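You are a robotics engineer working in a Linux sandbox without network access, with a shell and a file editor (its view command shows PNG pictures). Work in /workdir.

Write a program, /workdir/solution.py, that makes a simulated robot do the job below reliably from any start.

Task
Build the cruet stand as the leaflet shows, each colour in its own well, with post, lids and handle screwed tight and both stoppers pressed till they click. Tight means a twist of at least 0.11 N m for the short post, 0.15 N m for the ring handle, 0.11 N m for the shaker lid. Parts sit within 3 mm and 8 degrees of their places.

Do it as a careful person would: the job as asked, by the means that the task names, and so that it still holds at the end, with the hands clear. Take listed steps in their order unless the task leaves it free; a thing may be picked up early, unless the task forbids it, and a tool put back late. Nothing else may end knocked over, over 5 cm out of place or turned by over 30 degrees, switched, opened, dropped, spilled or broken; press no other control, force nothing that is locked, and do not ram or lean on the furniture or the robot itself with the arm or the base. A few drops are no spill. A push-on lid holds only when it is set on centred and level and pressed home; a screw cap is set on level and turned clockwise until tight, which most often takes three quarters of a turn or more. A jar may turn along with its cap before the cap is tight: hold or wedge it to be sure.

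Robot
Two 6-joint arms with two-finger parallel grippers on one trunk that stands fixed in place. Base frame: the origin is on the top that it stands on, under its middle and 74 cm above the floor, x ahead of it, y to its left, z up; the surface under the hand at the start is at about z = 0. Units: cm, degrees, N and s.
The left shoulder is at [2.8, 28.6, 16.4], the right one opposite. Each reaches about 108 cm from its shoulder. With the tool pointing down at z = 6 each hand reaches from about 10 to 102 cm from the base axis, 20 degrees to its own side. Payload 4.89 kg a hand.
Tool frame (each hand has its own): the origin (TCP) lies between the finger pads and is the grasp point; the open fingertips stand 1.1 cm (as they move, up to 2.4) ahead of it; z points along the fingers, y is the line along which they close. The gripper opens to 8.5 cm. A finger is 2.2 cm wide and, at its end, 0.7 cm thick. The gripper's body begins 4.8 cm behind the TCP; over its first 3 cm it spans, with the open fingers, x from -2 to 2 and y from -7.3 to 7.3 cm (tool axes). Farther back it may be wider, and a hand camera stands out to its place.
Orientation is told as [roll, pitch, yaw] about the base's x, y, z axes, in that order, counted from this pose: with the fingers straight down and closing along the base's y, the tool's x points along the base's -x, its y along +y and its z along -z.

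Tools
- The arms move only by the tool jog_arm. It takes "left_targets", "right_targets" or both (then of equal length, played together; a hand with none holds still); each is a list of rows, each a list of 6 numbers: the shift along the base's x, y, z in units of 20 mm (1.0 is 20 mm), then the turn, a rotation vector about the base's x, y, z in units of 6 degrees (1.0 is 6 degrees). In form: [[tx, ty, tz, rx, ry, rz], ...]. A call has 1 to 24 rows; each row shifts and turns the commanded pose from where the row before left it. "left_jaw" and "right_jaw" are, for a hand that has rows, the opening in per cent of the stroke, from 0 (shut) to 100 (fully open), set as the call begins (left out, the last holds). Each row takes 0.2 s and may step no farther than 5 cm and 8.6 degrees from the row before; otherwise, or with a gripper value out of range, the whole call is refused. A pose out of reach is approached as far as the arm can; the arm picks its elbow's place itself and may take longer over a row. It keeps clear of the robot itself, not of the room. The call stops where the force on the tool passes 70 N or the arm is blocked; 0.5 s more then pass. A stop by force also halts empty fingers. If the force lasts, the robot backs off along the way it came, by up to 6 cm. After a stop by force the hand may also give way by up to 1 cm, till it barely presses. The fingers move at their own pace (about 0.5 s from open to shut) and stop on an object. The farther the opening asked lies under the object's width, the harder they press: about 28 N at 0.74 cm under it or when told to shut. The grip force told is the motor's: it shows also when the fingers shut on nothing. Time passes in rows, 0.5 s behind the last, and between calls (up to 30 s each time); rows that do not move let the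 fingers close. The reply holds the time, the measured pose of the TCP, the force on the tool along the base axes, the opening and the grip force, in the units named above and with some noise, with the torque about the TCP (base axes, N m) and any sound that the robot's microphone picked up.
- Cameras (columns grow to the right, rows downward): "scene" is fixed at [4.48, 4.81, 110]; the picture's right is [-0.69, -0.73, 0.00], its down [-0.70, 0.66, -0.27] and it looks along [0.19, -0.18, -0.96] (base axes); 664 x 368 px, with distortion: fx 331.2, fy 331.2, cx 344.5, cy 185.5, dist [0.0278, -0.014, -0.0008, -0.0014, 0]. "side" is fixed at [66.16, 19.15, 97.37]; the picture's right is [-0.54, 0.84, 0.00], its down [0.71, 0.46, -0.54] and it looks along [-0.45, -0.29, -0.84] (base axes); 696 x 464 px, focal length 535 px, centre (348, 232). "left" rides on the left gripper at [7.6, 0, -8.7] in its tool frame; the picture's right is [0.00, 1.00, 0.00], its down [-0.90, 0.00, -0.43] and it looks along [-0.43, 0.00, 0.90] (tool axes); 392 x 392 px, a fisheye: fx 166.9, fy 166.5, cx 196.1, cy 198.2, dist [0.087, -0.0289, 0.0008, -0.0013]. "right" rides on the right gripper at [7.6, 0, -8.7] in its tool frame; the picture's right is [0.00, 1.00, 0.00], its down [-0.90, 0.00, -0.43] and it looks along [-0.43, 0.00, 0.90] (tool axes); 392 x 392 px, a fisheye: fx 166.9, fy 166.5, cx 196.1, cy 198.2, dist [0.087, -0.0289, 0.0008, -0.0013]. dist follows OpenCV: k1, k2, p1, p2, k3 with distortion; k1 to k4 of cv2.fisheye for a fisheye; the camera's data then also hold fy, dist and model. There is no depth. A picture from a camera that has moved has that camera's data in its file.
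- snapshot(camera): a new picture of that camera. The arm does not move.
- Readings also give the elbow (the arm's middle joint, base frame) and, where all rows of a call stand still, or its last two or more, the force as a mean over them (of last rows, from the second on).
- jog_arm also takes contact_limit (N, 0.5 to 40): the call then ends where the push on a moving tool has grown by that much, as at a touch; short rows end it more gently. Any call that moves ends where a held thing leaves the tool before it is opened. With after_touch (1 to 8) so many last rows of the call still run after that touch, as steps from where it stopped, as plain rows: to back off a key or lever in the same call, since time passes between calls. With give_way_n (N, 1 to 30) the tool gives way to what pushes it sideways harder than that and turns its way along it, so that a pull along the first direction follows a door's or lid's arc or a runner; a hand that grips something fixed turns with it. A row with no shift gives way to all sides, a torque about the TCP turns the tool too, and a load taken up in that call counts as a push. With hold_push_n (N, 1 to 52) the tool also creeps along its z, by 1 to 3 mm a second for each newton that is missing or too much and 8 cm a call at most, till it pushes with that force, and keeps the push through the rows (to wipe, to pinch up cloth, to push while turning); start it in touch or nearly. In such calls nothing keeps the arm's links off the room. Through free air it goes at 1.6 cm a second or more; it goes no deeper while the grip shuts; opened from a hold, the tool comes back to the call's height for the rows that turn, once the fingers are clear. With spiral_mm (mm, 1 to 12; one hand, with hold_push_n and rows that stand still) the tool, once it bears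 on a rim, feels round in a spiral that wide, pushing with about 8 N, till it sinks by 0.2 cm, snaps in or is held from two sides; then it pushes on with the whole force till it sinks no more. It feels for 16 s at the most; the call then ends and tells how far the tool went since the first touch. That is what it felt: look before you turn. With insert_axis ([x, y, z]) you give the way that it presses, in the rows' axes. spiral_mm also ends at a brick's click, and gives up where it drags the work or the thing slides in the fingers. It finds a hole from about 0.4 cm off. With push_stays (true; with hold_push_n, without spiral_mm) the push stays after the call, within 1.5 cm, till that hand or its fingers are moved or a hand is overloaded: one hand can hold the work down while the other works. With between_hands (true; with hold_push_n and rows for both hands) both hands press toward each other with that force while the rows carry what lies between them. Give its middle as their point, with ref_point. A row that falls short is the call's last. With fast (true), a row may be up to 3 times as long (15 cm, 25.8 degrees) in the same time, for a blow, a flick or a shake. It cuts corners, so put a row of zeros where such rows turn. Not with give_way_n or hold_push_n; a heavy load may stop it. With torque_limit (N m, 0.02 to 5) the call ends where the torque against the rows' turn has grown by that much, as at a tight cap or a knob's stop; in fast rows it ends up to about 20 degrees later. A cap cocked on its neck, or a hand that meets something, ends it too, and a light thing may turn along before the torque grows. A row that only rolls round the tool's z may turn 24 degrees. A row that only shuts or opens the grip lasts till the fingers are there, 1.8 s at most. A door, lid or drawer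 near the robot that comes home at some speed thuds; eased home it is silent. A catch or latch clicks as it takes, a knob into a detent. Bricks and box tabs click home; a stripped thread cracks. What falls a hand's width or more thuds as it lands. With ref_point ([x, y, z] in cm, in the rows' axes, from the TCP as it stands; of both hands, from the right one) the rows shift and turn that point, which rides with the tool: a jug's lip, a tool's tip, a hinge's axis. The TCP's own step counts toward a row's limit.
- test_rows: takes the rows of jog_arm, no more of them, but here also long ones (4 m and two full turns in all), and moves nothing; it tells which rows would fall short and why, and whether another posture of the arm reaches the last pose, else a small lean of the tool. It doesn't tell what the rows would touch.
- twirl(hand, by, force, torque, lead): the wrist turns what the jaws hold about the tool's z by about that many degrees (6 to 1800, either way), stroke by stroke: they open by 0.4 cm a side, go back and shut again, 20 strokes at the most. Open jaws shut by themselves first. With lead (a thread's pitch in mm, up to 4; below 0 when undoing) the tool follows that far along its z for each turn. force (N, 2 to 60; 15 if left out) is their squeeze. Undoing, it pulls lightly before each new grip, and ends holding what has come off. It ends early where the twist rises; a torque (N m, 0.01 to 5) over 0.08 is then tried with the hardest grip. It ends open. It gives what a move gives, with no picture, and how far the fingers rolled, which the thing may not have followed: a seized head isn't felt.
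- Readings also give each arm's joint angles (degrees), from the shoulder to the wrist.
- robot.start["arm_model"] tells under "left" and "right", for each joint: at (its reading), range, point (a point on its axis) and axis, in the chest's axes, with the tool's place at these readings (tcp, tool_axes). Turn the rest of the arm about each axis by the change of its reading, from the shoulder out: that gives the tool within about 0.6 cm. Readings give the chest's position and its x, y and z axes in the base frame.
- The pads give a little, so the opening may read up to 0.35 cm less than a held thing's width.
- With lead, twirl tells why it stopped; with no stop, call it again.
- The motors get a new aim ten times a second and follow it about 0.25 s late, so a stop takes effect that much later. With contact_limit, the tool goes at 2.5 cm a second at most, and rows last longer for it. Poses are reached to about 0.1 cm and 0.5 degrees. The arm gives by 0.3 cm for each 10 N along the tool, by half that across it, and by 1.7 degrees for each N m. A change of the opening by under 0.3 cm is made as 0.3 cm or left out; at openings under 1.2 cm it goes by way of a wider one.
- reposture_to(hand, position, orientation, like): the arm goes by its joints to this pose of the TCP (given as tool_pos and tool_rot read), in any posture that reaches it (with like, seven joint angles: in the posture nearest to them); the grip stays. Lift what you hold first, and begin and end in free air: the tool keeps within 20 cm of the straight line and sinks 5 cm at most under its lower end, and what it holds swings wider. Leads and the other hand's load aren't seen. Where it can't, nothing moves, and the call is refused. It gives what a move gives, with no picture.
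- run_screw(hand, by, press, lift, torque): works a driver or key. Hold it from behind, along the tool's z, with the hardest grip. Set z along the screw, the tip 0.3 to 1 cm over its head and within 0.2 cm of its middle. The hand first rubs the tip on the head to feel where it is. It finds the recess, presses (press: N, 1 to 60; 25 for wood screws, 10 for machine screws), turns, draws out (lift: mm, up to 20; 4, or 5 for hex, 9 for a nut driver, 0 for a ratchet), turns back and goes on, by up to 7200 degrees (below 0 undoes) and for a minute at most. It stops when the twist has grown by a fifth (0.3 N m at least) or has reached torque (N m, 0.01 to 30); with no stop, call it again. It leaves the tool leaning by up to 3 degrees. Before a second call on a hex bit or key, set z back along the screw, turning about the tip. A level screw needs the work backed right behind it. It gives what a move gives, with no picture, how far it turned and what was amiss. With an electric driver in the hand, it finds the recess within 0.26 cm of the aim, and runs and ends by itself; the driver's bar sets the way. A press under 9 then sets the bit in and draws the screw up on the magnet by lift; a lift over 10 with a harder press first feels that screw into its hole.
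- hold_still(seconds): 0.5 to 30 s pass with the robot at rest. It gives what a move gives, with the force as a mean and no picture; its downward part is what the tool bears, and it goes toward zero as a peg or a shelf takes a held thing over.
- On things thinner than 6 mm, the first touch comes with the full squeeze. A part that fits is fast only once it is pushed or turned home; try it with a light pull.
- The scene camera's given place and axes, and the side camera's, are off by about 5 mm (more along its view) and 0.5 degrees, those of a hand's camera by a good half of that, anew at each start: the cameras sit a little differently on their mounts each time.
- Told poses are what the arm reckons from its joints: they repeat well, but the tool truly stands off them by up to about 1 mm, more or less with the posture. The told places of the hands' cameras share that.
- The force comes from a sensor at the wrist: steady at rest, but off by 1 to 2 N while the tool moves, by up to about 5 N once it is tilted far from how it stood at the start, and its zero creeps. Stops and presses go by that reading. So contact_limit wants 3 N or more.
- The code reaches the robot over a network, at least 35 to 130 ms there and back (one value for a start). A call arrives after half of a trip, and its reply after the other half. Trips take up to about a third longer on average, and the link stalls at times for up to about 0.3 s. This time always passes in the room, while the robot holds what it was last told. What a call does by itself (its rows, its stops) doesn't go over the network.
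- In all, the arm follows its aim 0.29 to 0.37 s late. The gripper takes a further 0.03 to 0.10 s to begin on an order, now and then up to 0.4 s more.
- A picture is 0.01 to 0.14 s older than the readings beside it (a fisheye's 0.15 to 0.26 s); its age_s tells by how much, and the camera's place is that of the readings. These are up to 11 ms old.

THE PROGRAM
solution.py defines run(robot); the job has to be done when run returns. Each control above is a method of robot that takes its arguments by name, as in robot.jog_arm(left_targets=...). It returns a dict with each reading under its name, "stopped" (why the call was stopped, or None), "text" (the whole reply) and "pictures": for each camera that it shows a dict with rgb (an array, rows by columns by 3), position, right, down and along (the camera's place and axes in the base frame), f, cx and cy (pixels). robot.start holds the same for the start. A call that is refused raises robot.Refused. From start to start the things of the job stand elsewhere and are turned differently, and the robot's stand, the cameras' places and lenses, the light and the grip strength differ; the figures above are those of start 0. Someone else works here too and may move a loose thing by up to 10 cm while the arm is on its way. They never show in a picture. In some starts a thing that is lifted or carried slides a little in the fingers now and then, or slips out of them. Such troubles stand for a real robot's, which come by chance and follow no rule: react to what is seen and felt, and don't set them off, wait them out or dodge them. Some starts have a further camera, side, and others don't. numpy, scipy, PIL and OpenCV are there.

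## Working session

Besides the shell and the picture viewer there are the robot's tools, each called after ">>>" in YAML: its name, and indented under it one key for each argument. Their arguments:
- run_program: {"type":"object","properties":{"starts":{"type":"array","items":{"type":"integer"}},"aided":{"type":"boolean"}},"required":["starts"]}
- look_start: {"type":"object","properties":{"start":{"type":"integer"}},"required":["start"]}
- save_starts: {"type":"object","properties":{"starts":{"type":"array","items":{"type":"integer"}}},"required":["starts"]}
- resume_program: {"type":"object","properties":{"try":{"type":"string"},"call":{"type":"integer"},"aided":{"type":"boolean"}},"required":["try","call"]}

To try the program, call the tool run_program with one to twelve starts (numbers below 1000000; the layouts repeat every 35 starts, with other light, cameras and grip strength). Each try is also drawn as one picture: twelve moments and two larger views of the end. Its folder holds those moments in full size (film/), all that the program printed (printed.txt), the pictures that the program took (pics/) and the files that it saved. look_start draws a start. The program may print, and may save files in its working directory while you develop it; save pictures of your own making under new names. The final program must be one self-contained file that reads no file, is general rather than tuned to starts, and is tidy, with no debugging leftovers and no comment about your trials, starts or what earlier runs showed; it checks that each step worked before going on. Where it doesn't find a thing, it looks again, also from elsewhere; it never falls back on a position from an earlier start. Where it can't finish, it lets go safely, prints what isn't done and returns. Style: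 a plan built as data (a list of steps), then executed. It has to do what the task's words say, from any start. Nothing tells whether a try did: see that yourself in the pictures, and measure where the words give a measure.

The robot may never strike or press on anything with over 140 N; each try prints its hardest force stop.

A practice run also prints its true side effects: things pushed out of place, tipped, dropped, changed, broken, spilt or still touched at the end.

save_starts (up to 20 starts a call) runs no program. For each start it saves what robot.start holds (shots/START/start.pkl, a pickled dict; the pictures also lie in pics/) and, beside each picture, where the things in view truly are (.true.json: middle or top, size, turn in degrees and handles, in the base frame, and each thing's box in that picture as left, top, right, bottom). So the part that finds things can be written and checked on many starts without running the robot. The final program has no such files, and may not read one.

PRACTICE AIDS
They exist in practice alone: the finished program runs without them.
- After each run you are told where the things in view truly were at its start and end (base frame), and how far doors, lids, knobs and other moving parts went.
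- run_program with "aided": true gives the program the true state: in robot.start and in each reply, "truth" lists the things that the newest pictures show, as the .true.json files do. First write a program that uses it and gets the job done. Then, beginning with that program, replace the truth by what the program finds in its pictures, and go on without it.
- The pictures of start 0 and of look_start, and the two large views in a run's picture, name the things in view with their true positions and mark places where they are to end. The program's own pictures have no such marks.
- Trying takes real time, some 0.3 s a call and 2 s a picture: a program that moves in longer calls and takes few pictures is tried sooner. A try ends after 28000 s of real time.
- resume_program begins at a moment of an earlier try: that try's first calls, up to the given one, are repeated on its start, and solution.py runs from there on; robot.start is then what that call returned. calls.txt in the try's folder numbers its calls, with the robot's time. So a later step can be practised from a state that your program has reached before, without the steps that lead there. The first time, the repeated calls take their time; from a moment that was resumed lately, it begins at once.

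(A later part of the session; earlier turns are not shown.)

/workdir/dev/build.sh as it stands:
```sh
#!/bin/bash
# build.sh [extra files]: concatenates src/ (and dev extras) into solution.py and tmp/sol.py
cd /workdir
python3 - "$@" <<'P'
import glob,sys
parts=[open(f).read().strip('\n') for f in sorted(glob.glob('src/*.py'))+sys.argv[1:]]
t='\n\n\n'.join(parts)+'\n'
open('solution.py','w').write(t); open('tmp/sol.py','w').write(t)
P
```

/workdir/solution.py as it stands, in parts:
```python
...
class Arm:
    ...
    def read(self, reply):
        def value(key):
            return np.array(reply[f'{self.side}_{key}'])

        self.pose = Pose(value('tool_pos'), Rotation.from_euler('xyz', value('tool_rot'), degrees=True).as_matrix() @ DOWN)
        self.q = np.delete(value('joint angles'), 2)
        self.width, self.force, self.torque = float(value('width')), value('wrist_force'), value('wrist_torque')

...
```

```bash
cd /workdir && cat src/85_fitting.py src/90_plan.py
```

```text
# ----------------------------------------------------------------------------- fitting the parts

AROUND = np.concatenate([[[0, 0, 0]], circle(0, 0, 0.13, 0, 60), circle(0, 0, 0.26, 0, 36), circle(0, 0, 0.4, 0, 30)])

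MISS = 0.6


@dataclass
class Seat:
    """Heights of a part's lower end: on the rim if it misses, set on, and home. Of a thread also its pitch,
    the twist that counts as tight, and the turn and the opening of the fingers for one stroke."""
    rim: float
    rest: float
    home: float
    pitch: float = 0.0
    twist: float = 0.0
    stroke: int = 0
    opening: float = 0.0


POST_SEAT = Seat(3.2, 2.33, FOOT_TOP, 0.125, 0.11, 120, 2.8)
PLATE_ON_POST = Seat(STUD_TOP, PLATE_SEAT, PLATE_SEAT)
HOLE = Seat(PLATE_TOP, 3.2, 3.2)
WELL = Seat(FOOT_TOP, WELL_FLOOR, WELL_FLOOR)
LID_SEAT = Seat(8.2, 7.65, 7.2, 0.3, 0.11, 120, 4.3)
NECK = Seat(13.0, 11.85, 11.7, opening=3.7)
HANDLE_SEAT = Seat(STUD_TOP, 6.72, 6.4, 0.09, 0.15, 180, 5.8)


class Builder(Handler):
    """The actions of the plan."""

    def spot(self, well, frame=None):
        """Where a well, or else the middle of the stand, is; as the plate has it, once that is on."""
        return (frame or self.cell.deck).pose([*WELLS.get(well, (0, 0))[:2], 0])

    def bring(self, part, well, seat):
        """Fetches the part and holds it over its place on the stand. Returns the arm and the part's aim."""
        def places():
            yaws = [0.0] if part.kind is PLATE else YAWS
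            return [Pose(at_height(self.spot(well), seat.home), self.cell.foot.pose.R @ turn(UP, yaw)) for yaw in yaws]

        arm = self.fetch(part, places(), seat.stroke)
        if part.kind is PLATE:
            self.look_past_plate(arm)
        place = self.carry(arm, places(), seat.stroke)
        if part.kind is PLATE:
            self.eyes.measure_plate(arm)
        else:
            self.eyes.measure_stand(arm)
        return arm, Pose(at_height(self.spot(well), seat.home), place.R)

    def look_past_plate(self, arm):
        """Checks the foot from beside it, since the plate in the hand hides what is right below."""
        R = arm.tool_for(self.cell.foot.pose).R
        arm.rise()
        for yaw in (0, 30, -30, 60, -60, 90, -90, 135, -135, 180):
            axes = turn(UP, yaw) @ R
            beside = arm.lifted(Pose(self.cell.foot.pose.p - axes[:, 0] * 19, axes), self.cell.cruise + 3, arm.width)
            if arm.rate([[beside]], arm.width, cruising=True)[0][0] > 0 and arm.travel(beside) and self.eyes.measure_stand(arm, 0.5):
                return

    def probe(self, arm, aim, seat, offset, clear=0.35):
        """Lowers the load beside the aim till it touches. Returns the height of its lower end."""
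        arm.settle(arm.tool_for(Pose(at_height(aim.p + offset, seat.rim + clear), aim.R)))
        arm.touch(seat.rim + clear + 0.3 - seat.rest)
        return arm.load_pose.p[2]

    def gauge(self, arm, aim, seat):
        """Misses the seat on purpose: the height of the touch tells how far the load has slid in the fingers."""
        across = aim.R @ arm.hold.R[1] * MISS
        offset = min(across, -across, key=lambda d: np.linalg.norm(aim.p + d - self.spot(None)))
        arm.descend(arm.tool_for(Pose(at_height(aim.p + offset, seat.rim + 1.5), aim.R)))
        depth = self.probe(arm, aim, seat, offset, 1.1) - seat.rim
        if depth > 0.12 or (-0.7 < depth < -0.12 and seat is not HOLE):     # the loose plate tips under a touch
            arm.slid(depth)

    def feel_in(self, arm, aim, seat):
        """Lowers the load past the rim of its seat, trying round the aim while it meets that rim."""
        if seat is not WELL:
            self.gauge(arm, aim, seat)
        offsets, floor = list(AROUND), WELL_FLOOR if seat is HOLE else seat.rest - 0.25
        while offsets:
            arm.shift(UP * max(seat.rim + 0.35 - arm.load_pose.p[2], 0))
            height = self.probe(arm, aim, seat, offsets.pop(0))
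            if floor < height < 0.45 * seat.rim + 0.55 * seat.rest:
                return
            if height > seat.rim + 0.2:
                arm.slid(height - seat.rim)
                offsets = list(AROUND)
        raise Trouble(f'the {arm.load.name} does not go in')

    def join(self, arm, height):
        """The load is a piece of the stand from now on, though the fingers are still shut on it."""
        part, pose = arm.load, arm.load_pose
        part.pose, part.fitted = Pose(at_height(pose.p, height), turn(UP, pose.yaw)), True
        arm.load = arm.hold = None
        self.cell.cruise = max(self.cell.cruise, min(height + part.kind.height, 15.2) + 1.5)

    def set_on(self, part, well, seat):
        """Ends with the part on its seat and a hand shut on it, which is returned."""
        if part.fitted:
            return self.regrip(part, seat)
        arm, aim = self.bring(part, well, seat)
        self.feel_in(arm, aim, seat)
        self.join(arm, seat.home)
        return arm

    def regrip(self, part, seat):
        def grip(i):
            return part.pose.shifted(UP * (seat.rest - seat.home)) @ part.kind.top_grip(YAWS[i])

        opening = seat.opening
        ways = ways_to([grip(i) for i in range(len(YAWS))], Pose([0, 0, 0]), seat.stroke)
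        for arm, beside, i in itertools.islice(self.cell.choices(ways, opening, [part]), 12):
            arm.other.park(beside)
            if arm.travel(arm.lifted(grip(i), self.cell.cruise, opening), opening, then=[grip(i)]):
                self.eyes.measure_stand(arm)
                arm.descend(grip(i))
                self.shut_on(arm, part, seat)
                return arm
        raise Trouble(f'no hand gets at the {part.name}')

    def shut_on(self, arm, part, seat):
        arm.grip(0)
        if arm.width < part.kind.width - 0.4:
            arm.grip(part.kind.width + 1.0)
            self.feel_top(arm, part, seat)
            raise Trouble(f'the fingers missed the {part.name}')

    def feel_top(self, arm, part, seat):
        """Comes down with shut fingers on a part that should be on its seat. Returns how high its lower end stands."""
        tips = part.kind.height + fingertip(0)
        arm.go(Pose(at_height(arm.aim.p, seat.rest + tips + 0.8), arm.aim.R), 1.5)
        arm.grip(0)
        if not arm.touch(1.8):
            part.fitted = False
            self.cell.fallen.add(part.kind)
            self.eyes.lose(part)
        return arm.pose.p[2] - tips

    # -- threads

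    def twist(self, arm):
        """The torque about the tool's axis that opposes a clockwise turn."""
        return -arm.torque @ arm.pose.R[:, 2]

    def screw(self, arm, part, seat, strokes):
        """Grips and grips again for so many clockwise strokes; yields the turn that is left of the present one."""
        start = Pose(at_height(arm.aim.p, seat.rest + part.kind.top_grip(0).p[2]), arm.aim.R)
        turns = (seat.rest - seat.home) / seat.pitch
        for k in range(strokes):
            if k:
                arm.grip(seat.opening)
                arm.roll(-seat.stroke)
                arm.go(start.shifted(-UP * seat.pitch * min(k * seat.stroke / 360, turns)))
                self.shut_on(arm, part, seat)
            arm.shift(-UP * 0.15, rest=1)
            while (left := seat.stroke - wrap(start.yaw - arm.aim.yaw - 90) - 90) > 1.5:
                yield left
            arm.shift(UP * 0.15)

    def screw_tight(self, arm, part, seat, creep):
        """Screws the part down till the twist rises, then creeps on till it is well over the twist asked."""
        idle, readings, seated = self.twist(arm), [], False
        needed = 360 * (seat.rest - seat.home) / seat.pitch
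        for left in self.screw(arm, part, seat, int(1.3 * needed / seat.stroke) + 4):
            if not seated:
                seated = arm.roll(left, 8, seat.pitch * left / 360, torque_limit=0.8 * seat.twist)
                continue
            arm.roll(creep, creep / 2)
            readings.append(self.twist(arm) - idle)
            best = max(np.median(readings[k:k + 3]) for k in range(len(readings) - 2)) if len(readings) > 2 else 0
            if best > 1.7 * seat.twist or (best > 1.25 * seat.twist and len(readings) > 24):
                arm.grip(part.kind.width + 1.3)
                return best
            if len(readings) > 40:
                readings, seated = [], False
        raise Trouble(f'the {part.name} does not get tight')

    def press_on(self, arm, part, seat, force):
        """Presses with the shut fingertips on the part that was just let go. Returns how high its lower end stood."""
        idle = arm.force[2]
        met, self.cell.heard = self.feel_top(arm, part, seat), ''
        for _ in range(12):
            if arm.force[2] - idle > force - 2 or 'heard: snap' in self.cell.heard:
                break
            arm.shift(-UP * min(0.03 * (force - arm.force[2] + idle), 0.3), pace=0.15)
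        return met

    def coax_lid(self, arm, lid, over, force):
        """One stroke with the fingertips pressed on the middle of the lid; they slip once it is home."""
        arm.go(over)
        self.press_on(arm, lid, LID_SEAT, force)
        for _ in range(LID_SEAT.stroke // 15):
            drift = at_height(0.5 * (over.p - arm.pose.p), 0.02 * (arm.force[2] - force))
            arm.go(arm.aim.shifted(drift).turned(UP, -15))
        arm.shift(UP * 3, pace=0.6)

    def try_lid(self, arm, lid, over):
        """True if the lid is down and stands well over the twist asked."""
        arm.go(over)
        height = self.press_on(arm, lid, LID_SEAT, 46)
        firm = arm.roll(LID_SEAT.stroke, 20, torque_limit=1.45 * LID_SEAT.twist)
        arm.shift(UP * 3, pace=0.6)
        return firm and height < LID_SEAT.home + 0.2

    # -- the steps

    def look_round(self):
        self.eyes.survey()

    def free_shoulders(self):
        """Moves a cruet away that stands where a shoulder would sweep over it."""
        for cruet in (self.things['vinegar'], self.things['oil']):
            if cruet.pose is not None and cruet.way and self.cell.from_shoulders(cruet.pose.p) < 24.5:
                self.move_aside(cruet)

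    def screw_post(self, post):
        arm = self.set_on(post, None, POST_SEAT)
        self.screw_tight(arm, post, POST_SEAT, 5)
        arm.rise()

    def lay_plate(self, plate):
        self.eyes.look_at_stand()
        arm, aim = self.bring(plate, None, PLATE_ON_POST)
        self.feel_in(arm, Pose(aim.p, self.cell.foot.pose.R), PLATE_ON_POST)
        self.join(arm, PLATE_SEAT)
        plate.pose = self.cell.foot.pose.shifted(UP * PLATE_SEAT)
        arm.grip(PLATE.width + 1.0)
        arm.rise()

    def stand_in_well(self, vessel):
        arm, aim = self.bring(vessel, vessel.name, WELL)
        self.feel_in(arm, aim, HOLE)
        self.feel_in(arm, Pose(self.spot(vessel.name, self.cell.foot), aim.R), WELL)
        self.join(arm, WELL_FLOOR)
        arm.grip(vessel.kind.width + 1.0)
        arm.rise()

    def screw_lid(self, lid, shaker):
        """Runs the lid down in the fingers, then tightens it under the fingertips, whose push keeps the shaker from turning."""
        seat = LID_SEAT
        arm = self.set_on(lid, shaker.name, seat)
        over, proofs = arm.aim.shifted(UP * 2.6), 0
        for left in self.screw(arm, lid, seat, 5):
            if arm.roll(left, 12, seat.pitch * left / 360, torque_limit=0.15):
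                break
        arm.grip(seat.opening)
        for _ in range(5):
            proofs += self.try_lid(arm, lid, over)
            if proofs == 2:
                return arm.rise()
            for force in (24, 29):      # a harder push makes the thread drag
                self.coax_lid(arm, lid, over, force)
        raise Trouble(f'the {lid.name} does not get tight')

    def press_stopper(self, stopper, cruet):
        arm = self.set_on(stopper, cruet.name, NECK)
        arm.grip(STOPPER.width + 1.0)
        height = self.press_on(arm, stopper, NECK, 42)
        arm.shift(UP * 4, pace=0.8)
        if 'heard: snap' not in self.cell.heard and abs(height - NECK.home) > 0.07:
            raise Trouble(f'the {stopper.name} did not click')

    def screw_handle(self, handle):
        arm = self.set_on(handle, None, HANDLE_SEAT)
        self.screw_tight(arm, handle, HANDLE_SEAT, 2)
        arm.rise(8)

    def withdraw(self):
        for arm in self.cell.arms:
            arm.rise()
            arm.park(self.cell.parkings(arm)[0])

    def recover(self, thoroughly):
        """Gets the hands clear and empty, and finds what has gone missing."""
        for arm in self.cell.arms:
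            if not arm.load and arm.force[2] > 8:
                arm.shift(UP * 0.03 * arm.force[2])
            if not arm.load and arm.width > 0.3 and arm.pose.p[2] < self.cell.cruise + 3:
                arm.grip(min(arm.width + 0.8, STROKE))
            try:
                arm.rise(3)
            except Blocked:
                arm.other.give_way()
        if thoroughly and self.cell.outline is not None:
            self.eyes.review()
        self.eyes.search()
        for arm in self.cell.arms:
            if arm.load:
                self.set_down(arm)

    def let_go(self):
        """Sets down whatever is held, wherever there is room, and takes the hands away."""
        for arm in self.cell.arms:
            with suppress(Exception):
                if arm.load:
                    self.set_down(arm)
        for arm in self.cell.arms:
            with suppress(Trouble):
                if arm.load:
                    arm.touch(arm.pose.p[2], pace=0.5)
            arm.load = None
            with suppress(Trouble):
                arm.grip(min(arm.width + 1.0, STROKE))
                arm.rise(8)
        with suppress(Exception):
            self.withdraw()
# ----------------------------------------------------------------------------- the job

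@dataclass
class Step:
    aim: str
    action: object
    parts: tuple = ()


PLAN = [
    Step('find the parts', Builder.look_round),
    Step('make room for the shoulders', Builder.free_shoulders),
    Step('screw the post onto the foot', Builder.screw_post, ('post',)),
    Step('lay the guard plate on the post', Builder.lay_plate, ('plate',)),
    Step('stand the cup in its well', Builder.stand_in_well, ('cup',)),
    Step('stand the pepper shaker in its well', Builder.stand_in_well, ('pepper',)),
    Step('stand the salt shaker in its well', Builder.stand_in_well, ('salt',)),
    Step('screw a lid onto the pepper shaker', Builder.screw_lid, ('lid 1', 'pepper')),
    Step('screw a lid onto the salt shaker', Builder.screw_lid, ('lid 2', 'salt')),
    Step('stand the vinegar cruet in its well', Builder.stand_in_well, ('vinegar',)),
    Step('stand the oil cruet in its well', Builder.stand_in_well, ('oil',)),
    Step('press a stopper into the vinegar cruet', Builder.press_stopper, ('stopper 1', 'vinegar')),
    Step('press a stopper into the oil cruet', Builder.press_stopper, ('stopper 2', 'oil')),
    Step('screw the ring handle onto the post', Builder.screw_handle, ('handle',)),
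    Step('take the hands away', Builder.withdraw),
]
ATTEMPTS = 8


def carry_out(builder, step):
    """True once the step has worked."""
    parts = [builder.things[name] for name in step.parts]
    for attempt in range(ATTEMPTS):
        try:
            builder.cell.whim = 0.15 * attempt
            if attempt or any(part.pose is None for part in parts):
                builder.recover(thoroughly=attempt in (2, 5))
            if any(part.pose is None for part in parts):
                raise Trouble('a part is nowhere in sight')
            step.action(builder, *parts)
            return True
        except Exception as trouble:    # whatever it was, the hands must not be left as they are
            print(f'{step.aim}: {trouble}')
    return False


def run(robot):
    builder = Builder(robot)
    for number, step in enumerate(PLAN):
        if not carry_out(builder, step):
            builder.let_go()
            print('Not done:', '; '.join(rest.aim for rest in PLAN[number:]))
            return
    print('The cruet stand is built.')
```

```bash
cd /workdir && echo '{"watch":0}' > tmp/cfg.json && dev/build.sh && cp solution.py bak/final_a.py && grep -n "open(\|pickle\|truth\|json" solution.py; python3 -c "import ast;ast.parse(open('solution.py').read())" && wc -l solution.py && python3 -m pyflakes solution.py 2>&1 | head
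```

```text
2175 solution.py
python3.13: No module named pyflakes
```

>>> run_program:
  starts: [200,201,202,203,204,205,206,207,208,209]
  aided: false

```text
start 200: the program ran to its end; ended at 1722 s after 1079 calls; force stops 0; side effects: none; picture: runs/066_start200/film.png
truly, at the start (base frame, cm): cruet stand foot middle [23.7, 15.0, 1.6], turned 4.0 degrees; guard plate middle [48.3, -16.8, 0.9], turned -179.0 degrees; oil cruet middle [32.4, -25.6, 5.9], turned -82.0 degrees; vinegar cruet middle [38.6, 27.9, 5.9], turned -105.0 degrees; salt shaker middle [39.7, 1.7, 3.5], turned -171.0 degrees; pepper shaker middle [23.7, -0.7, 3.5], turned -8.0 degrees; toothpick cup middle [14.8, -1.5, 3.1], turned -148.0 degrees; short post middle [23.3, 36.7, 0.9], turned -5.0 degrees; ring handle middle [51.8, 51.0, 0.6], turned -126.0 degrees; shaker lid middle [55.3, -28.7, 0.9], turned 157.0 degrees; shaker lid middle [20.2, 31.1, 0.9], turned -58.0 degrees; cruet stopper middle [50.4, 23.5, 1.3], turned 21.0 degrees; cruet stopper middle [48.9, -2.0, 1.3], turned -10.0 degrees; parts block middle [50.3, 33.6, 1.2], turned -91.0 degrees; leaflet middle [67.6, 13.4, 13.3], turned -97.0 degrees
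truly, at the end (base frame, cm): cruet stand foot middle [23.5, 15.4, 1.6], turned 3.0 degrees; guard plate middle [23.5, 15.5, 5.5], turned 2.0 degrees; oil cruet middle [18.1, 17.5, 7.1], turned 11.0 degrees; vinegar cruet middle [28.7, 17.9, 7.1], turned -116.0 degrees; salt shaker middle [20.5, 11.8, 4.7], turned 61.0 degrees; pepper shaker middle [26.9, 12.1, 4.7], turned -161.0 degrees; toothpick cup middle [23.3, 19.6, 4.3], turned 140.0 degrees; short post middle [23.5, 15.4, 4.7], turned -14.0 degrees; ring handle middle [23.5, 15.4, 13.7], turned 161.0 degrees; shaker lid middle [20.5, 11.8, 8.1], turned -76.0 degrees; shaker lid middle [26.9, 12.1, 8.1], turned 91.0 degrees; cruet stopper middle [18.1, 17.5, 13.4], turned 57.0 degrees; cruet stopper middle [28.7, 17.9, 13.4], turned -61.0 degrees
screw the post onto the foot: the post has slipped out of the fingers
press a stopper into the vinegar cruet: no longer in its place: stopper 1
The cruet stand is built.

start 201: the program ran to its end; ended at 1498 s after 933 calls; force stops 0; side effects: none; picture: runs/066_start201/film.png
truly, at the start (base frame, cm): cruet stand foot middle [43.3, 7.4, 1.6], turned -16.0 degrees; guard plate middle [45.8, -19.6, 0.9], turned 31.0 degrees; oil cruet middle [20.6, 15.2, 5.9], turned 113.0 degrees; vinegar cruet middle [33.2, 34.1, 5.9], turned 69.0 degrees; salt shaker middle [28.4, -3.0, 3.5], turned 3.0 degrees; pepper shaker middle [40.3, 36.9, 3.5], turned 77.0 degrees; toothpick cup middle [29.5, -30.6, 3.1], turned 63.0 degrees; short post middle [19.5, 23.5, 0.9], turned 4.0 degrees; ring handle middle [26.3, 44.7, 0.6], turned 60.0 degrees; shaker lid middle [22.2, -13.1, 0.9], turned -134.0 degrees; shaker lid middle [44.6, 49.1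, 0.9], turned 24.0 degrees; cruet stopper middle [16.2, 30.9, 1.3], turned -77.0 degrees; cruet stopper middle [23.0, 38.0, 1.3], turned 132.0 degrees; leaflet middle [69.4, 14.2, 13.3], turned -90.0 degrees; filter rod middle [22.6, 103.5, 7.5], turned -90.0 degrees; parts block middle [48.0, 33.5, 1.2], turned -90.0 degrees
truly, at the end (base frame, cm): cruet stand foot middle [43.3, 7.4, 1.6], turned -16.0 degrees; guard plate middle [43.3, 7.4, 5.5], turned -16.0 degrees; oil cruet middle [38.7, 10.9, 7.1], turned 144.0 degrees; vinegar cruet middle [49.0, 8.2, 7.1], turned 9.0 degrees; salt shaker middle [39.3, 4.8, 4.7], turned -142.0 degrees; pepper shaker middle [45.4, 3.0, 4.7], turned -141.0 degrees; toothpick cup middle [44.4, 11.4, 4.3], turned 60.0 degrees; short post middle [43.3, 7.4, 4.7], turned -167.0 degrees; ring handle middle [43.3, 7.4, 13.7], turned 96.0 degrees; shaker lid middle [45.4, 3.0, 8.1], turned 69.0 degrees; shaker lid middle [39.3, 4.8, 8.1], turned 28.0 degrees; cruet stopper middle [49.0, 8.2, 13.4], turned -37.0 degrees; cruet stopper middle [38.7, 10.9, 13.4], turned -154.0 degrees
The cruet stand is built.

start 202: the program ran to its end; ended at 1489 s after 929 calls; force stops 0; side effects: none; picture: runs/066_start202/film.png
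truly, at the start (base frame, cm): cruet stand foot middle [34.6, -3.4, 1.6], turned -93.0 degrees; guard plate middle [39.4, -26.0, 0.9], turned 165.0 degrees; oil cruet middle [28.8, 14.7, 5.9], turned -83.0 degrees; vinegar cruet middle [21.6, 13.6, 5.9], turned 86.0 degrees; salt shaker middle [18.0, -40.7, 3.5], turned -77.0 degrees; pepper shaker middle [45.4, -10.8, 3.5], turned 11.0 degrees; toothpick cup middle [47.8, -43.5, 3.1], turned 110.0 degrees; short post middle [20.3, -9.3, 0.9], turned -41.0 degrees; ring handle middle [52.5, 6.2, 0.6], turned -13.0 degrees; shaker lid middle [20.5, -30.0, 0.9], turned 175.0 degrees; shaker lid middle [39.9, 28.9, 0.9], turned -127.0 degrees; cruet stopper middle [33.4, 21.5, 1.3], turned 66.0 degrees; cruet stopper middle [51.2, 37.9, 1.3], turned 99.0 degrees; leaflet middle [71.8, 5.4, 13.3], turned -90.0 degrees; parts block middle [48.0, 23.5, 1.2], turned -90.0 degrees
truly, at the end (base frame, cm): cruet stand foot middle [34.7, -3.5, 1.6], turned -94.0 degrees; guard plate middle [34.7, -3.6, 5.5], turned -94.0 degrees; oil cruet middle [37.3, 1.6, 7.1], turned -133.0 degrees; vinegar cruet middle [36.6, -9.0, 7.1], turned 69.0 degrees; salt shaker middle [31.4, -0.1, 4.7], turned 105.0 degrees; pepper shaker middle [31.0, -6.5, 4.7], turned -143.0 degrees; toothpick cup middle [38.8, -3.8, 4.3], turned 120.0 degrees; ring handle middle [34.7, -3.5, 13.7], turned 19.0 degrees; shaker lid middle [31.0, -6.5, 8.1], turned 22.0 degrees; shaker lid middle [31.4, -0.1, 8.1], turned -93.0 degrees; cruet stopper middle [37.3, 1.6, 13.4], turned 7.0 degrees; cruet stopper middle [36.6, -9.0, 13.4], turned -16.0 degrees
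The cruet stand is built.

start 203: the program ran to its end; ended at 1612 s after 1017 calls; force stops 0; side effects: none; picture: runs/066_start203/film.png
truly, at the start (base frame, cm): cruet stand foot middle [34.9, 6.1, 1.6], turned -83.0 degrees; guard plate middle [48.2, -22.8, 0.9], turned -169.0 degrees; oil cruet middle [40.1, -8.3, 5.9], turned 67.0 degrees; vinegar cruet middle [44.8, 38.9, 5.9], turned -151.0 degrees; salt shaker middle [50.0, -43.9, 3.5], turned 151.0 degrees; pepper shaker middle [53.8, 4.1, 3.5], turned 39.0 degrees; toothpick cup middle [29.7, -16.4, 3.1], turned 104.0 degrees; short post middle [22.8, -5.7, 0.9], turned 112.0 degrees; ring handle middle [20.7, 24.4, 0.6], turned 117.0 degrees; shaker lid middle [22.1, -41.0, 0.9], turned 0.0 degrees; shaker lid middle [12.3, 10.0, 0.9], turned -141.0 degrees; cruet stopper middle [46.5, 0.2, 1.3], turned 35.0 degrees; cruet stopper middle [43.8, 30.8, 1.3], turned 141.0 degrees; parts block middle [49.6, 22.0, 1.2], turned -80.0 degrees; leaflet middle [70.1, -2.6, 13.3], turned -89.0 degrees
truly, at the end (base frame, cm): cruet stand foot middle [34.8, 6.3, 1.6], turned -85.0 degrees; guard plate middle [34.7, 6.3, 5.5], turned -85.0 degrees; oil cruet middle [36.4, 11.8, 7.1], turned 42.0 degrees; vinegar cruet middle [37.3, 1.2, 7.1], turned 94.0 degrees; salt shaker middle [30.9, 9.2, 4.7], turned 19.0 degrees; pepper shaker middle [31.5, 2.8, 4.7], turned -116.0 degrees; toothpick cup middle [38.8, 6.7, 4.3], turned 54.0 degrees; short post middle [34.8, 6.3, 4.7], turned -58.0 degrees; ring handle middle [34.8, 6.3, 13.7], turned 55.0 degrees; shaker lid middle [31.5, 2.8, 8.1], turned 101.0 degrees; shaker lid middle [30.9, 9.2, 8.1], turned -48.0 degrees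; cruet stopper middle [37.3, 1.2, 13.4], turned 38.0 degrees; cruet stopper middle [36.4, 11.8, 13.4], turned 143.0 degrees
screw the ring handle onto the post: the handle has slipped out of the fingers
The cruet stand is built.

start 204: the program ran to its end; ended at 2137 s after 1324 calls; force stops 0; side effects: none; picture: runs/066_start204/film.png
truly, at the start (base frame, cm): cruet stand foot middle [35.0, 9.5, 1.6], turned -90.0 degrees; guard plate middle [10.1, -25.8, 0.9], turned 77.0 degrees; oil cruet middle [39.3, -8.3, 5.9], turned 2.0 degrees; vinegar cruet middle [28.6, 46.6, 5.9], turned 93.0 degrees; salt shaker middle [24.2, -15.4, 3.5], turned 24.0 degrees; pepper shaker middle [45.7, 8.4, 3.5], turned -36.0 degrees; toothpick cup middle [54.4, 1.2, 3.1], turned -146.0 degrees; short post middle [33.1, 25.8, 0.9], turned 172.0 degrees; ring handle middle [8.3, 23.3, 0.6], turned 150.0 degrees; shaker lid middle [46.5, 1.6, 0.9], turned 75.0 degrees; shaker lid middle [41.2, 34.5, 0.9], turned 70.0 degrees; cruet stopper middle [42.0, 22.9, 1.3], turned 103.0 degrees; cruet stopper middle [18.7, 19.0, 1.3], turned 2.0 degrees; leaflet middle [70.1, 7.4, 13.3], turned -93.0 degrees; parts block middle [48.0, 33.5, 1.2], turned -90.0 degrees
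truly, at the end (base frame, cm): cruet stand foot middle [34.9, 9.4, 1.6], turned -92.0 degrees; guard plate middle [34.9, 9.3, 5.5], turned -92.0 degrees; oil cruet middle [37.2, 14.5, 7.1], turned -15.0 degrees; vinegar cruet middle [36.9, 4.0, 7.1], turned -28.0 degrees; salt shaker middle [31.5, 12.6, 4.7], turned -76.0 degrees; pepper shaker middle [31.2, 6.3, 4.7], turned 171.0 degrees; toothpick cup middle [38.9, 9.2, 4.3], turned -179.0 degrees; short post middle [34.9, 9.4, 4.7], turned -149.0 degrees; ring handle middle [34.9, 9.4, 13.7], turned 110.0 degrees; shaker lid middle [31.5, 12.6, 8.1], turned 156.0 degrees; shaker lid middle [31.2, 6.3, 8.1], turned 96.0 degrees; cruet stopper middle [37.2, 14.5, 13.4], turned -118.0 degrees; cruet stopper middle [36.9, 4.0, 13.4], turned 2.0 degrees
lay the guard plate on the post: the plate has slipped out of the fingers
lay the guard plate on the post: the plate has slipped out of the fingers
lay the guard plate on the post: the plate does not go in
The cruet stand is built.

start 205: the program ran to its end; ended at 1721 s after 1040 calls; force stops 0; side effects: none; picture: runs/066_start205/film.png
truly, at the start (base frame, cm): cruet stand foot middle [37.3, -1.2, 1.6], turned -163.0 degrees; guard plate middle [12.1, -17.0, 0.9], turned -50.0 degrees; oil cruet middle [28.3, 13.9, 5.9], turned -95.0 degrees; vinegar cruet middle [27.4, 47.9, 5.9], turned 28.0 degrees; salt shaker middle [17.0, 13.9, 3.5], turned -158.0 degrees; pepper shaker middle [18.1, 27.4, 3.5], turned -30.0 degrees; toothpick cup middle [26.6, -23.5, 3.1], turned -178.0 degrees; short post middle [33.4, 37.3, 0.9], turned -103.0 degrees; ring handle middle [36.1, 26.7, 0.6], turned 54.0 degrees; shaker lid middle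 [56.4, 1.8, 0.9], turned 169.0 degrees; shaker lid middle [51.8, 50.1, 0.9], turned -104.0 degrees; cruet stopper middle [55.4, 34.6, 1.3], turned 141.0 degrees; cruet stopper middle [36.6, 43.9, 1.3], turned -25.0 degrees; leaflet middle [70.4, 4.4, 13.3], turned -89.0 degrees; parts block middle [48.0, 33.5, 1.2], turned -90.0 degrees
truly, at the end (base frame, cm): cruet stand foot middle [37.7, -1.2, 1.6], turned -165.0 degrees; guard plate middle [37.7, -1.1, 5.5], turned -166.0 degrees; oil cruet middle [43.5, -2.0, 7.1], turned -125.0 degrees; vinegar cruet middle [33.2, -4.6, 7.1], turned 77.0 degrees; salt shaker middle [39.9, 3.1, 4.7], turned 98.0 degrees; pepper shaker middle [33.8, 1.5, 4.7], turned -175.0 degrees; toothpick cup middle [38.8, -5.2, 4.3], turned -178.0 degrees; short post middle [37.7, -1.2, 4.7], turned 123.0 degrees; ring handle middle [37.7, -1.2, 13.7], turned 97.0 degrees; shaker lid middle [39.9, 3.1, 8.1], turned -142.0 degrees; shaker lid middle [33.8, 1.5, 8.1], turned -98.0 degrees; cruet stopper middle [43.5, -2.0, 13.4], turned 92.0 degrees; cruet stopper middle [33.2, -4.6, 13.4], turned -66.0 degrees
press a stopper into the oil cruet: no longer in its place: stopper 2
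The cruet stand is built.

start 206: the program ran to its end; ended at 1958 s after 1265 calls; force stops 0; side effects: none; picture: runs/066_start206/film.png
truly, at the start (base frame, cm): cruet stand foot middle [29.3, 5.1, 1.6], turned -89.0 degrees; guard plate middle [38.4, -16.2, 0.9], turned 137.0 degrees; oil cruet middle [21.8, -32.8, 5.9], turned -118.0 degrees; vinegar cruet middle [35.9, 28.7, 5.9], turned 84.0 degrees; salt shaker middle [32.6, -31.2, 3.5], turned -16.0 degrees; pepper shaker middle [12.2, 7.2, 3.5], turned -58.0 degrees; toothpick cup middle [18.5, 0.2, 3.1], turned -136.0 degrees; short post middle [40.2, 6.2, 0.9], turned -55.0 degrees; ring handle middle [53.9, 35.6, 0.6], turned -15.0 degrees; shaker lid middle [9.0, -28.8, 0.9], turned 180.0 degrees; shaker lid middle [18.7, 12.5, 0.9], turned 78.0 degrees; cruet stopper middle [13.5, 30.3, 1.3], turned -29.0 degrees; cruet stopper middle [19.2, 38.2, 1.3], turned 112.0 degrees; leaflet middle [63.2, 2.8, 13.3], turned -86.0 degrees; parts block middle [43.0, 28.5, 1.2], turned -90.0 degrees
truly, at the end (base frame, cm): cruet stand foot middle [29.2, 5.4, 1.6], turned -90.0 degrees; guard plate middle [29.2, 5.4, 5.5], turned -91.0 degrees; oil cruet middle [31.4, 10.6, 7.1], turned -118.0 degrees; vinegar cruet middle [31.4, 0.2, 7.1], turned -22.0 degrees; salt shaker middle [25.6, 8.7, 4.7], turned -93.0 degrees; pepper shaker middle [25.6, 2.3, 4.7], turned -158.0 degrees; toothpick cup middle [33.3, 5.4, 4.3], turned -106.0 degrees; short post middle [29.2, 5.4, 4.7], turned 115.0 degrees; ring handle middle [29.2, 5.4, 13.7], turned 111.0 degrees; shaker lid middle [25.6, 2.3, 8.1], turned 107.0 degrees; shaker lid middle [25.6, 8.7, 8.1], turned -150.0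 degrees; cruet stopper middle [31.4, 10.6, 13.4], turned -120.0 degrees; cruet stopper middle [31.4, 0.2, 13.4], turned -177.0 degrees
screw the post onto the foot: the post has slipped out of the fingers
screw a lid onto the pepper shaker: the lid 1 has slipped out of the fingers
The cruet stand is built.

start 207: the program ran to its end; ended at 1699 s after 1020 calls; force stops 0; side effects: none; picture: runs/066_start207/film.png
truly, at the start (base frame, cm): cruet stand foot middle [35.8, -5.6, 1.6], turned 176.0 degrees; guard plate middle [49.0, -35.3, 0.9], turned -55.0 degrees; oil cruet middle [18.9, -40.5, 5.9], turned -98.0 degrees; vinegar cruet middle [22.2, 18.3, 5.9], turned 15.0 degrees; salt shaker middle [10.2, -15.9, 3.5], turned 118.0 degrees; pepper shaker middle [33.1, 5.9, 3.5], turned -64.0 degrees; toothpick cup middle [19.9, -28.7, 3.1], turned -84.0 degrees; short post middle [39.8, 7.8, 0.9], turned -62.0 degrees; ring handle middle [55.1, 15.3, 0.6], turned -20.0 degrees; shaker lid middle [18.5, -10.6, 0.9], turned -127.0 degrees; shaker lid middle [10.7, 22.5, 0.9], turned -66.0 degrees; cruet stopper middle [37.5, 34.8, 1.3], turned 109.0 degrees; cruet stopper middle [53.3, -9.4, 1.3], turned -16.0 degrees; leaflet middle [71.8, 2.1, 13.3], turned -90.0 degrees; parts block middle [48.0, 23.5, 1.2], turned -90.0 degrees
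truly, at the end (base frame, cm): cruet stand foot middle [35.7, -5.3, 1.6], turned 174.0 degrees; guard plate middle [35.6, -5.3, 5.5], turned 173.0 degrees; oil cruet middle [40.7, -8.1, 7.1], turned -105.0 degrees; vinegar cruet middle [30.1, -6.9, 7.1], turned -66.0 degrees; salt shaker middle [39.2, -2.1, 4.7], turned 18.0 degrees; pepper shaker middle [32.9, -1.4, 4.7], turned -172.0 degrees; toothpick cup middle [35.1, -9.4, 4.3], turned -11.0 degrees; short post middle [35.7, -5.3, 4.7], turned 41.0 degrees; ring handle middle [35.7, -5.3, 13.7], turned -88.0 degrees; shaker lid middle [32.9, -1.4, 8.1], turned 37.0 degrees; shaker lid middle [39.2, -2.1, 8.1], turned 104.0 degrees; cruet stopper middle [40.7, -8.1, 13.4], turned 47.0 degrees; cruet stopper middle [30.1, -6.9, 13.4], turned 87.0 degrees
press a stopper into the vinegar cruet: no longer in its place: stopper 1
screw the ring handle onto the post: the handle has slipped out of the fingers
The cruet stand is built.

start 208: the program ran to its end; ended at 1710 s after 1089 calls; force stops 0; side effects: none; picture: runs/066_start208/film.png
truly, at the start (base frame, cm): cruet stand foot middle [28.0, 13.5, 1.6], turned 20.0 degrees; guard plate middle [40.5, -11.9, 0.9], turned 121.0 degrees; oil cruet middle [46.3, 11.1, 5.9], turned 92.0 degrees; vinegar cruet middle [22.5, 40.1, 5.9], turned -95.0 degrees; salt shaker middle [14.7, -25.3, 3.5], turned -127.0 degrees; pepper shaker middle [42.3, 21.2, 3.5], turned -85.0 degrees; toothpick cup middle [10.4, -14.3, 3.1], turned 101.0 degrees; short post middle [52.2, 19.3, 0.9], turned 34.0 degrees; ring handle middle [32.4, 41.7, 0.6], turned 163.0 degrees; shaker lid middle [35.3, -28.5, 0.9], turned 176.0 degrees; shaker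 lid middle [12.3, 23.6, 0.9], turned 174.0 degrees; cruet stopper middle [52.7, 4.4, 1.3], turned 139.0 degrees; cruet stopper middle [57.7, 41.1, 1.3], turned -173.0 degrees; parts block middle [48.0, 33.5, 1.2], turned -90.0 degrees; leaflet middle [69.4, 10.0, 13.3], turned -94.0 degrees
truly, at the end (base frame, cm): cruet stand foot middle [28.3, 13.5, 1.6], turned 19.0 degrees; guard plate middle [28.2, 13.5, 5.5], turned 19.0 degrees; oil cruet middle [22.5, 13.8, 7.1], turned 52.0 degrees; vinegar cruet middle [32.5, 17.4, 7.1], turned -23.0 degrees; salt shaker middle [26.5, 9.0, 4.7], turned 132.0 degrees; pepper shaker middle [32.5, 11.2, 4.7], turned 164.0 degrees; toothpick cup middle [26.9, 17.5, 4.3], turned 149.0 degrees; short post middle [28.3, 13.5, 4.7], turned 113.0 degrees; ring handle middle [28.3, 13.5, 13.7], turned 114.0 degrees; shaker lid middle [26.5, 9.0, 8.1], turned 5.0 degrees; shaker lid middle [32.5, 11.2, 8.1], turned -105.0 degrees; cruet stopper middle [32.5, 17.4, 13.4], turned -138.0 degrees; cruet stopper middle [22.5, 13.8, 13.4], turned -94.0 degrees
make room for the shoulders: the vinegar has slipped out of the fingers
stand the oil cruet in its well: the oil has slipped out of the fingers
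The cruet stand is built.

start 209: the program ran to its end; ended at 1612 s after 1040 calls; force stops 0; side effects: none; picture: runs/066_start209/film.png
truly, at the start (base frame, cm): cruet stand foot middle [33.3, 2.9, 1.6], turned -175.0 degrees; guard plate middle [44.9, -47.2, 0.9], turned 37.0 degrees; oil cruet middle [52.9, -12.9, 5.9], turned 83.0 degrees; vinegar cruet middle [28.7, 19.7, 5.9], turned -105.0 degrees; salt shaker middle [20.9, -12.3, 3.5], turned 97.0 degrees; pepper shaker middle [52.0, 1.5, 3.5], turned -167.0 degrees; toothpick cup middle [43.1, -25.5, 3.1], turned -165.0 degrees; short post middle [33.4, -8.4, 0.9], turned -172.0 degrees; ring handle middle [43.0, 20.8, 0.6], turned 141.0 degrees; shaker lid middle [10.8, -22.2, 0.9], turned 62.0 degrees; shaker lid middle [9.5, -7.9, 0.9], turned -62.0 degrees; cruet stopper middle [34.4, -15.4, 1.3], turned 71.0 degrees; cruet stopper middle [41.2, 14.1, 1.3], turned -120.0 degrees; leaflet middle [71.2, -17.0, 13.3], turned -88.0 degrees; parts block middle [48.0, 13.5, 1.2], turned -90.0 degrees
truly, at the end (base frame, cm): cruet stand foot middle [33.4, 3.2, 1.6], turned -176.0 degrees; guard plate middle [33.3, 3.3, 5.5], turned -176.0 degrees; oil cruet middle [38.8, 1.4, 7.1], turned 87.0 degrees; vinegar cruet middle [28.2, 0.7, 7.1], turned -86.0 degrees; salt shaker middle [36.3, 7.1, 4.7], turned 16.0 degrees; pepper shaker middle [30.0, 6.7, 4.7], turned 67.0 degrees; toothpick cup middle [33.6, -0.8, 4.3], turned -162.0 degrees; short post middle [33.4, 3.2, 4.7], turned 77.0 degrees; ring handle middle [33.4, 3.2, 13.7], turned 104.0 degrees; shaker lid middle [36.3, 7.1, 8.1], turned 145.0 degrees; shaker lid middle [30.0, 6.7, 8.1], turned 36.0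 degrees; cruet stopper middle [28.2, 0.7, 13.4], turned 35.0 degrees; cruet stopper middle [38.8, 1.4, 13.4], turned -64.0 degrees
The cruet stand is built.
```

View /workdir/runs/066_start204/film.png

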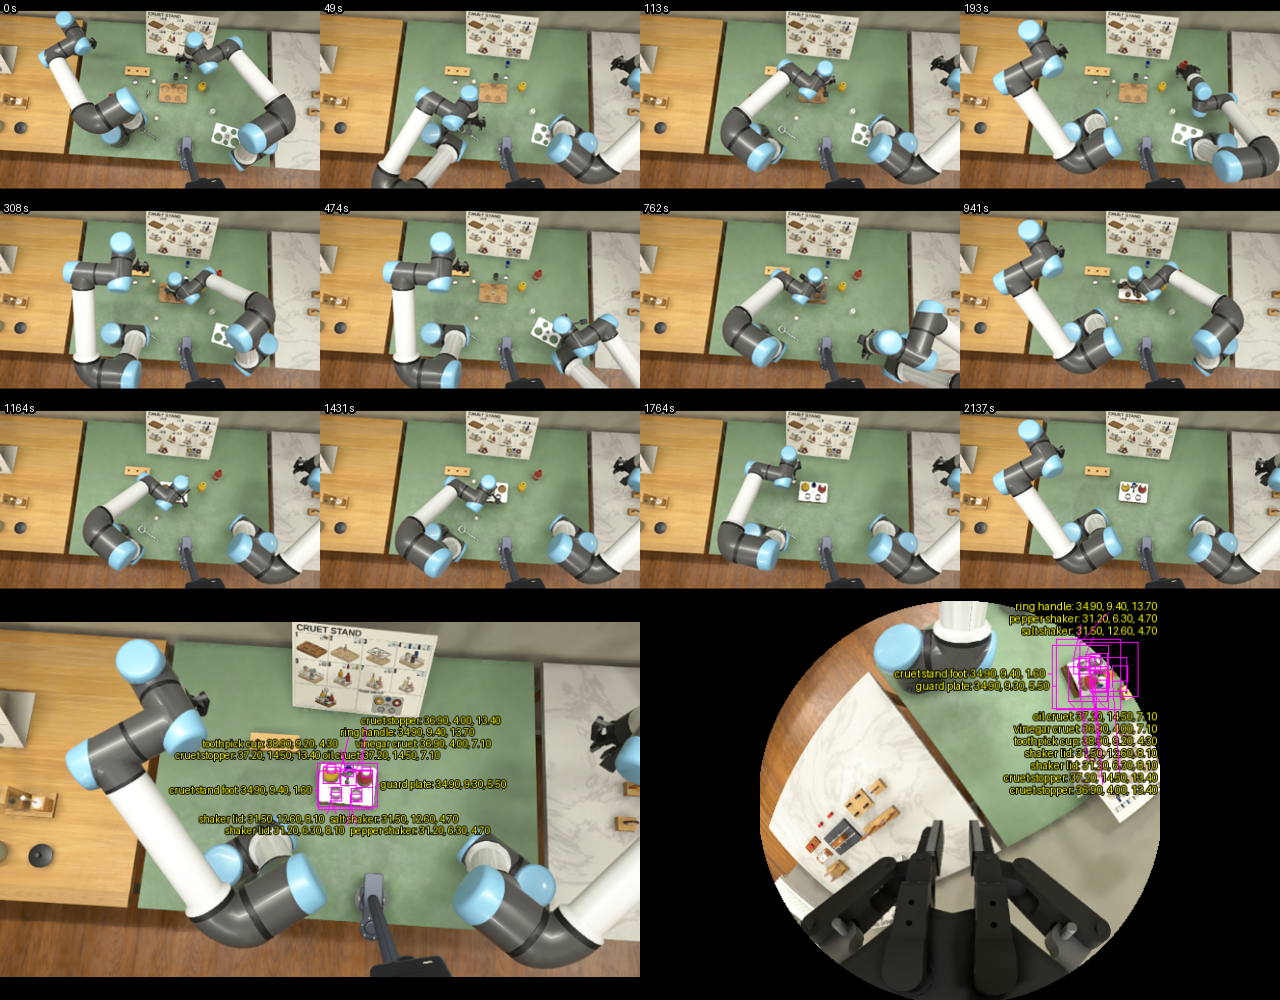

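```bash
cd /workdir && ls runs/066_start204 runs/066_start204/film && head -5 runs/066_start204/calls.txt && cat runs/066_start204/printed.txt
```

```text
runs/066_start204:
calls.txt
film
film.png
pics
printed.txt
solution.py

runs/066_start204/film:
00_0s.png
01_49s.png
02_113s.png
03_193s.png
04_308s.png
05_474s.png
06_762s.png
07_941s.png
08_1164s.png
09_1431s.png
10_1764s.png
11_2137s.png
1 1.4 s jog_arm
2 2.9 s jog_arm
3 3.1 s test_rows
4 5.6 s jog_arm
5 6.8 s jog_arm
lay the guard plate on the post: the plate has slipped out of the fingers
lay the guard plate on the post: the plate has slipped out of the fingers
lay the guard plate on the post: the plate does not go in
The cruet stand is built.
```

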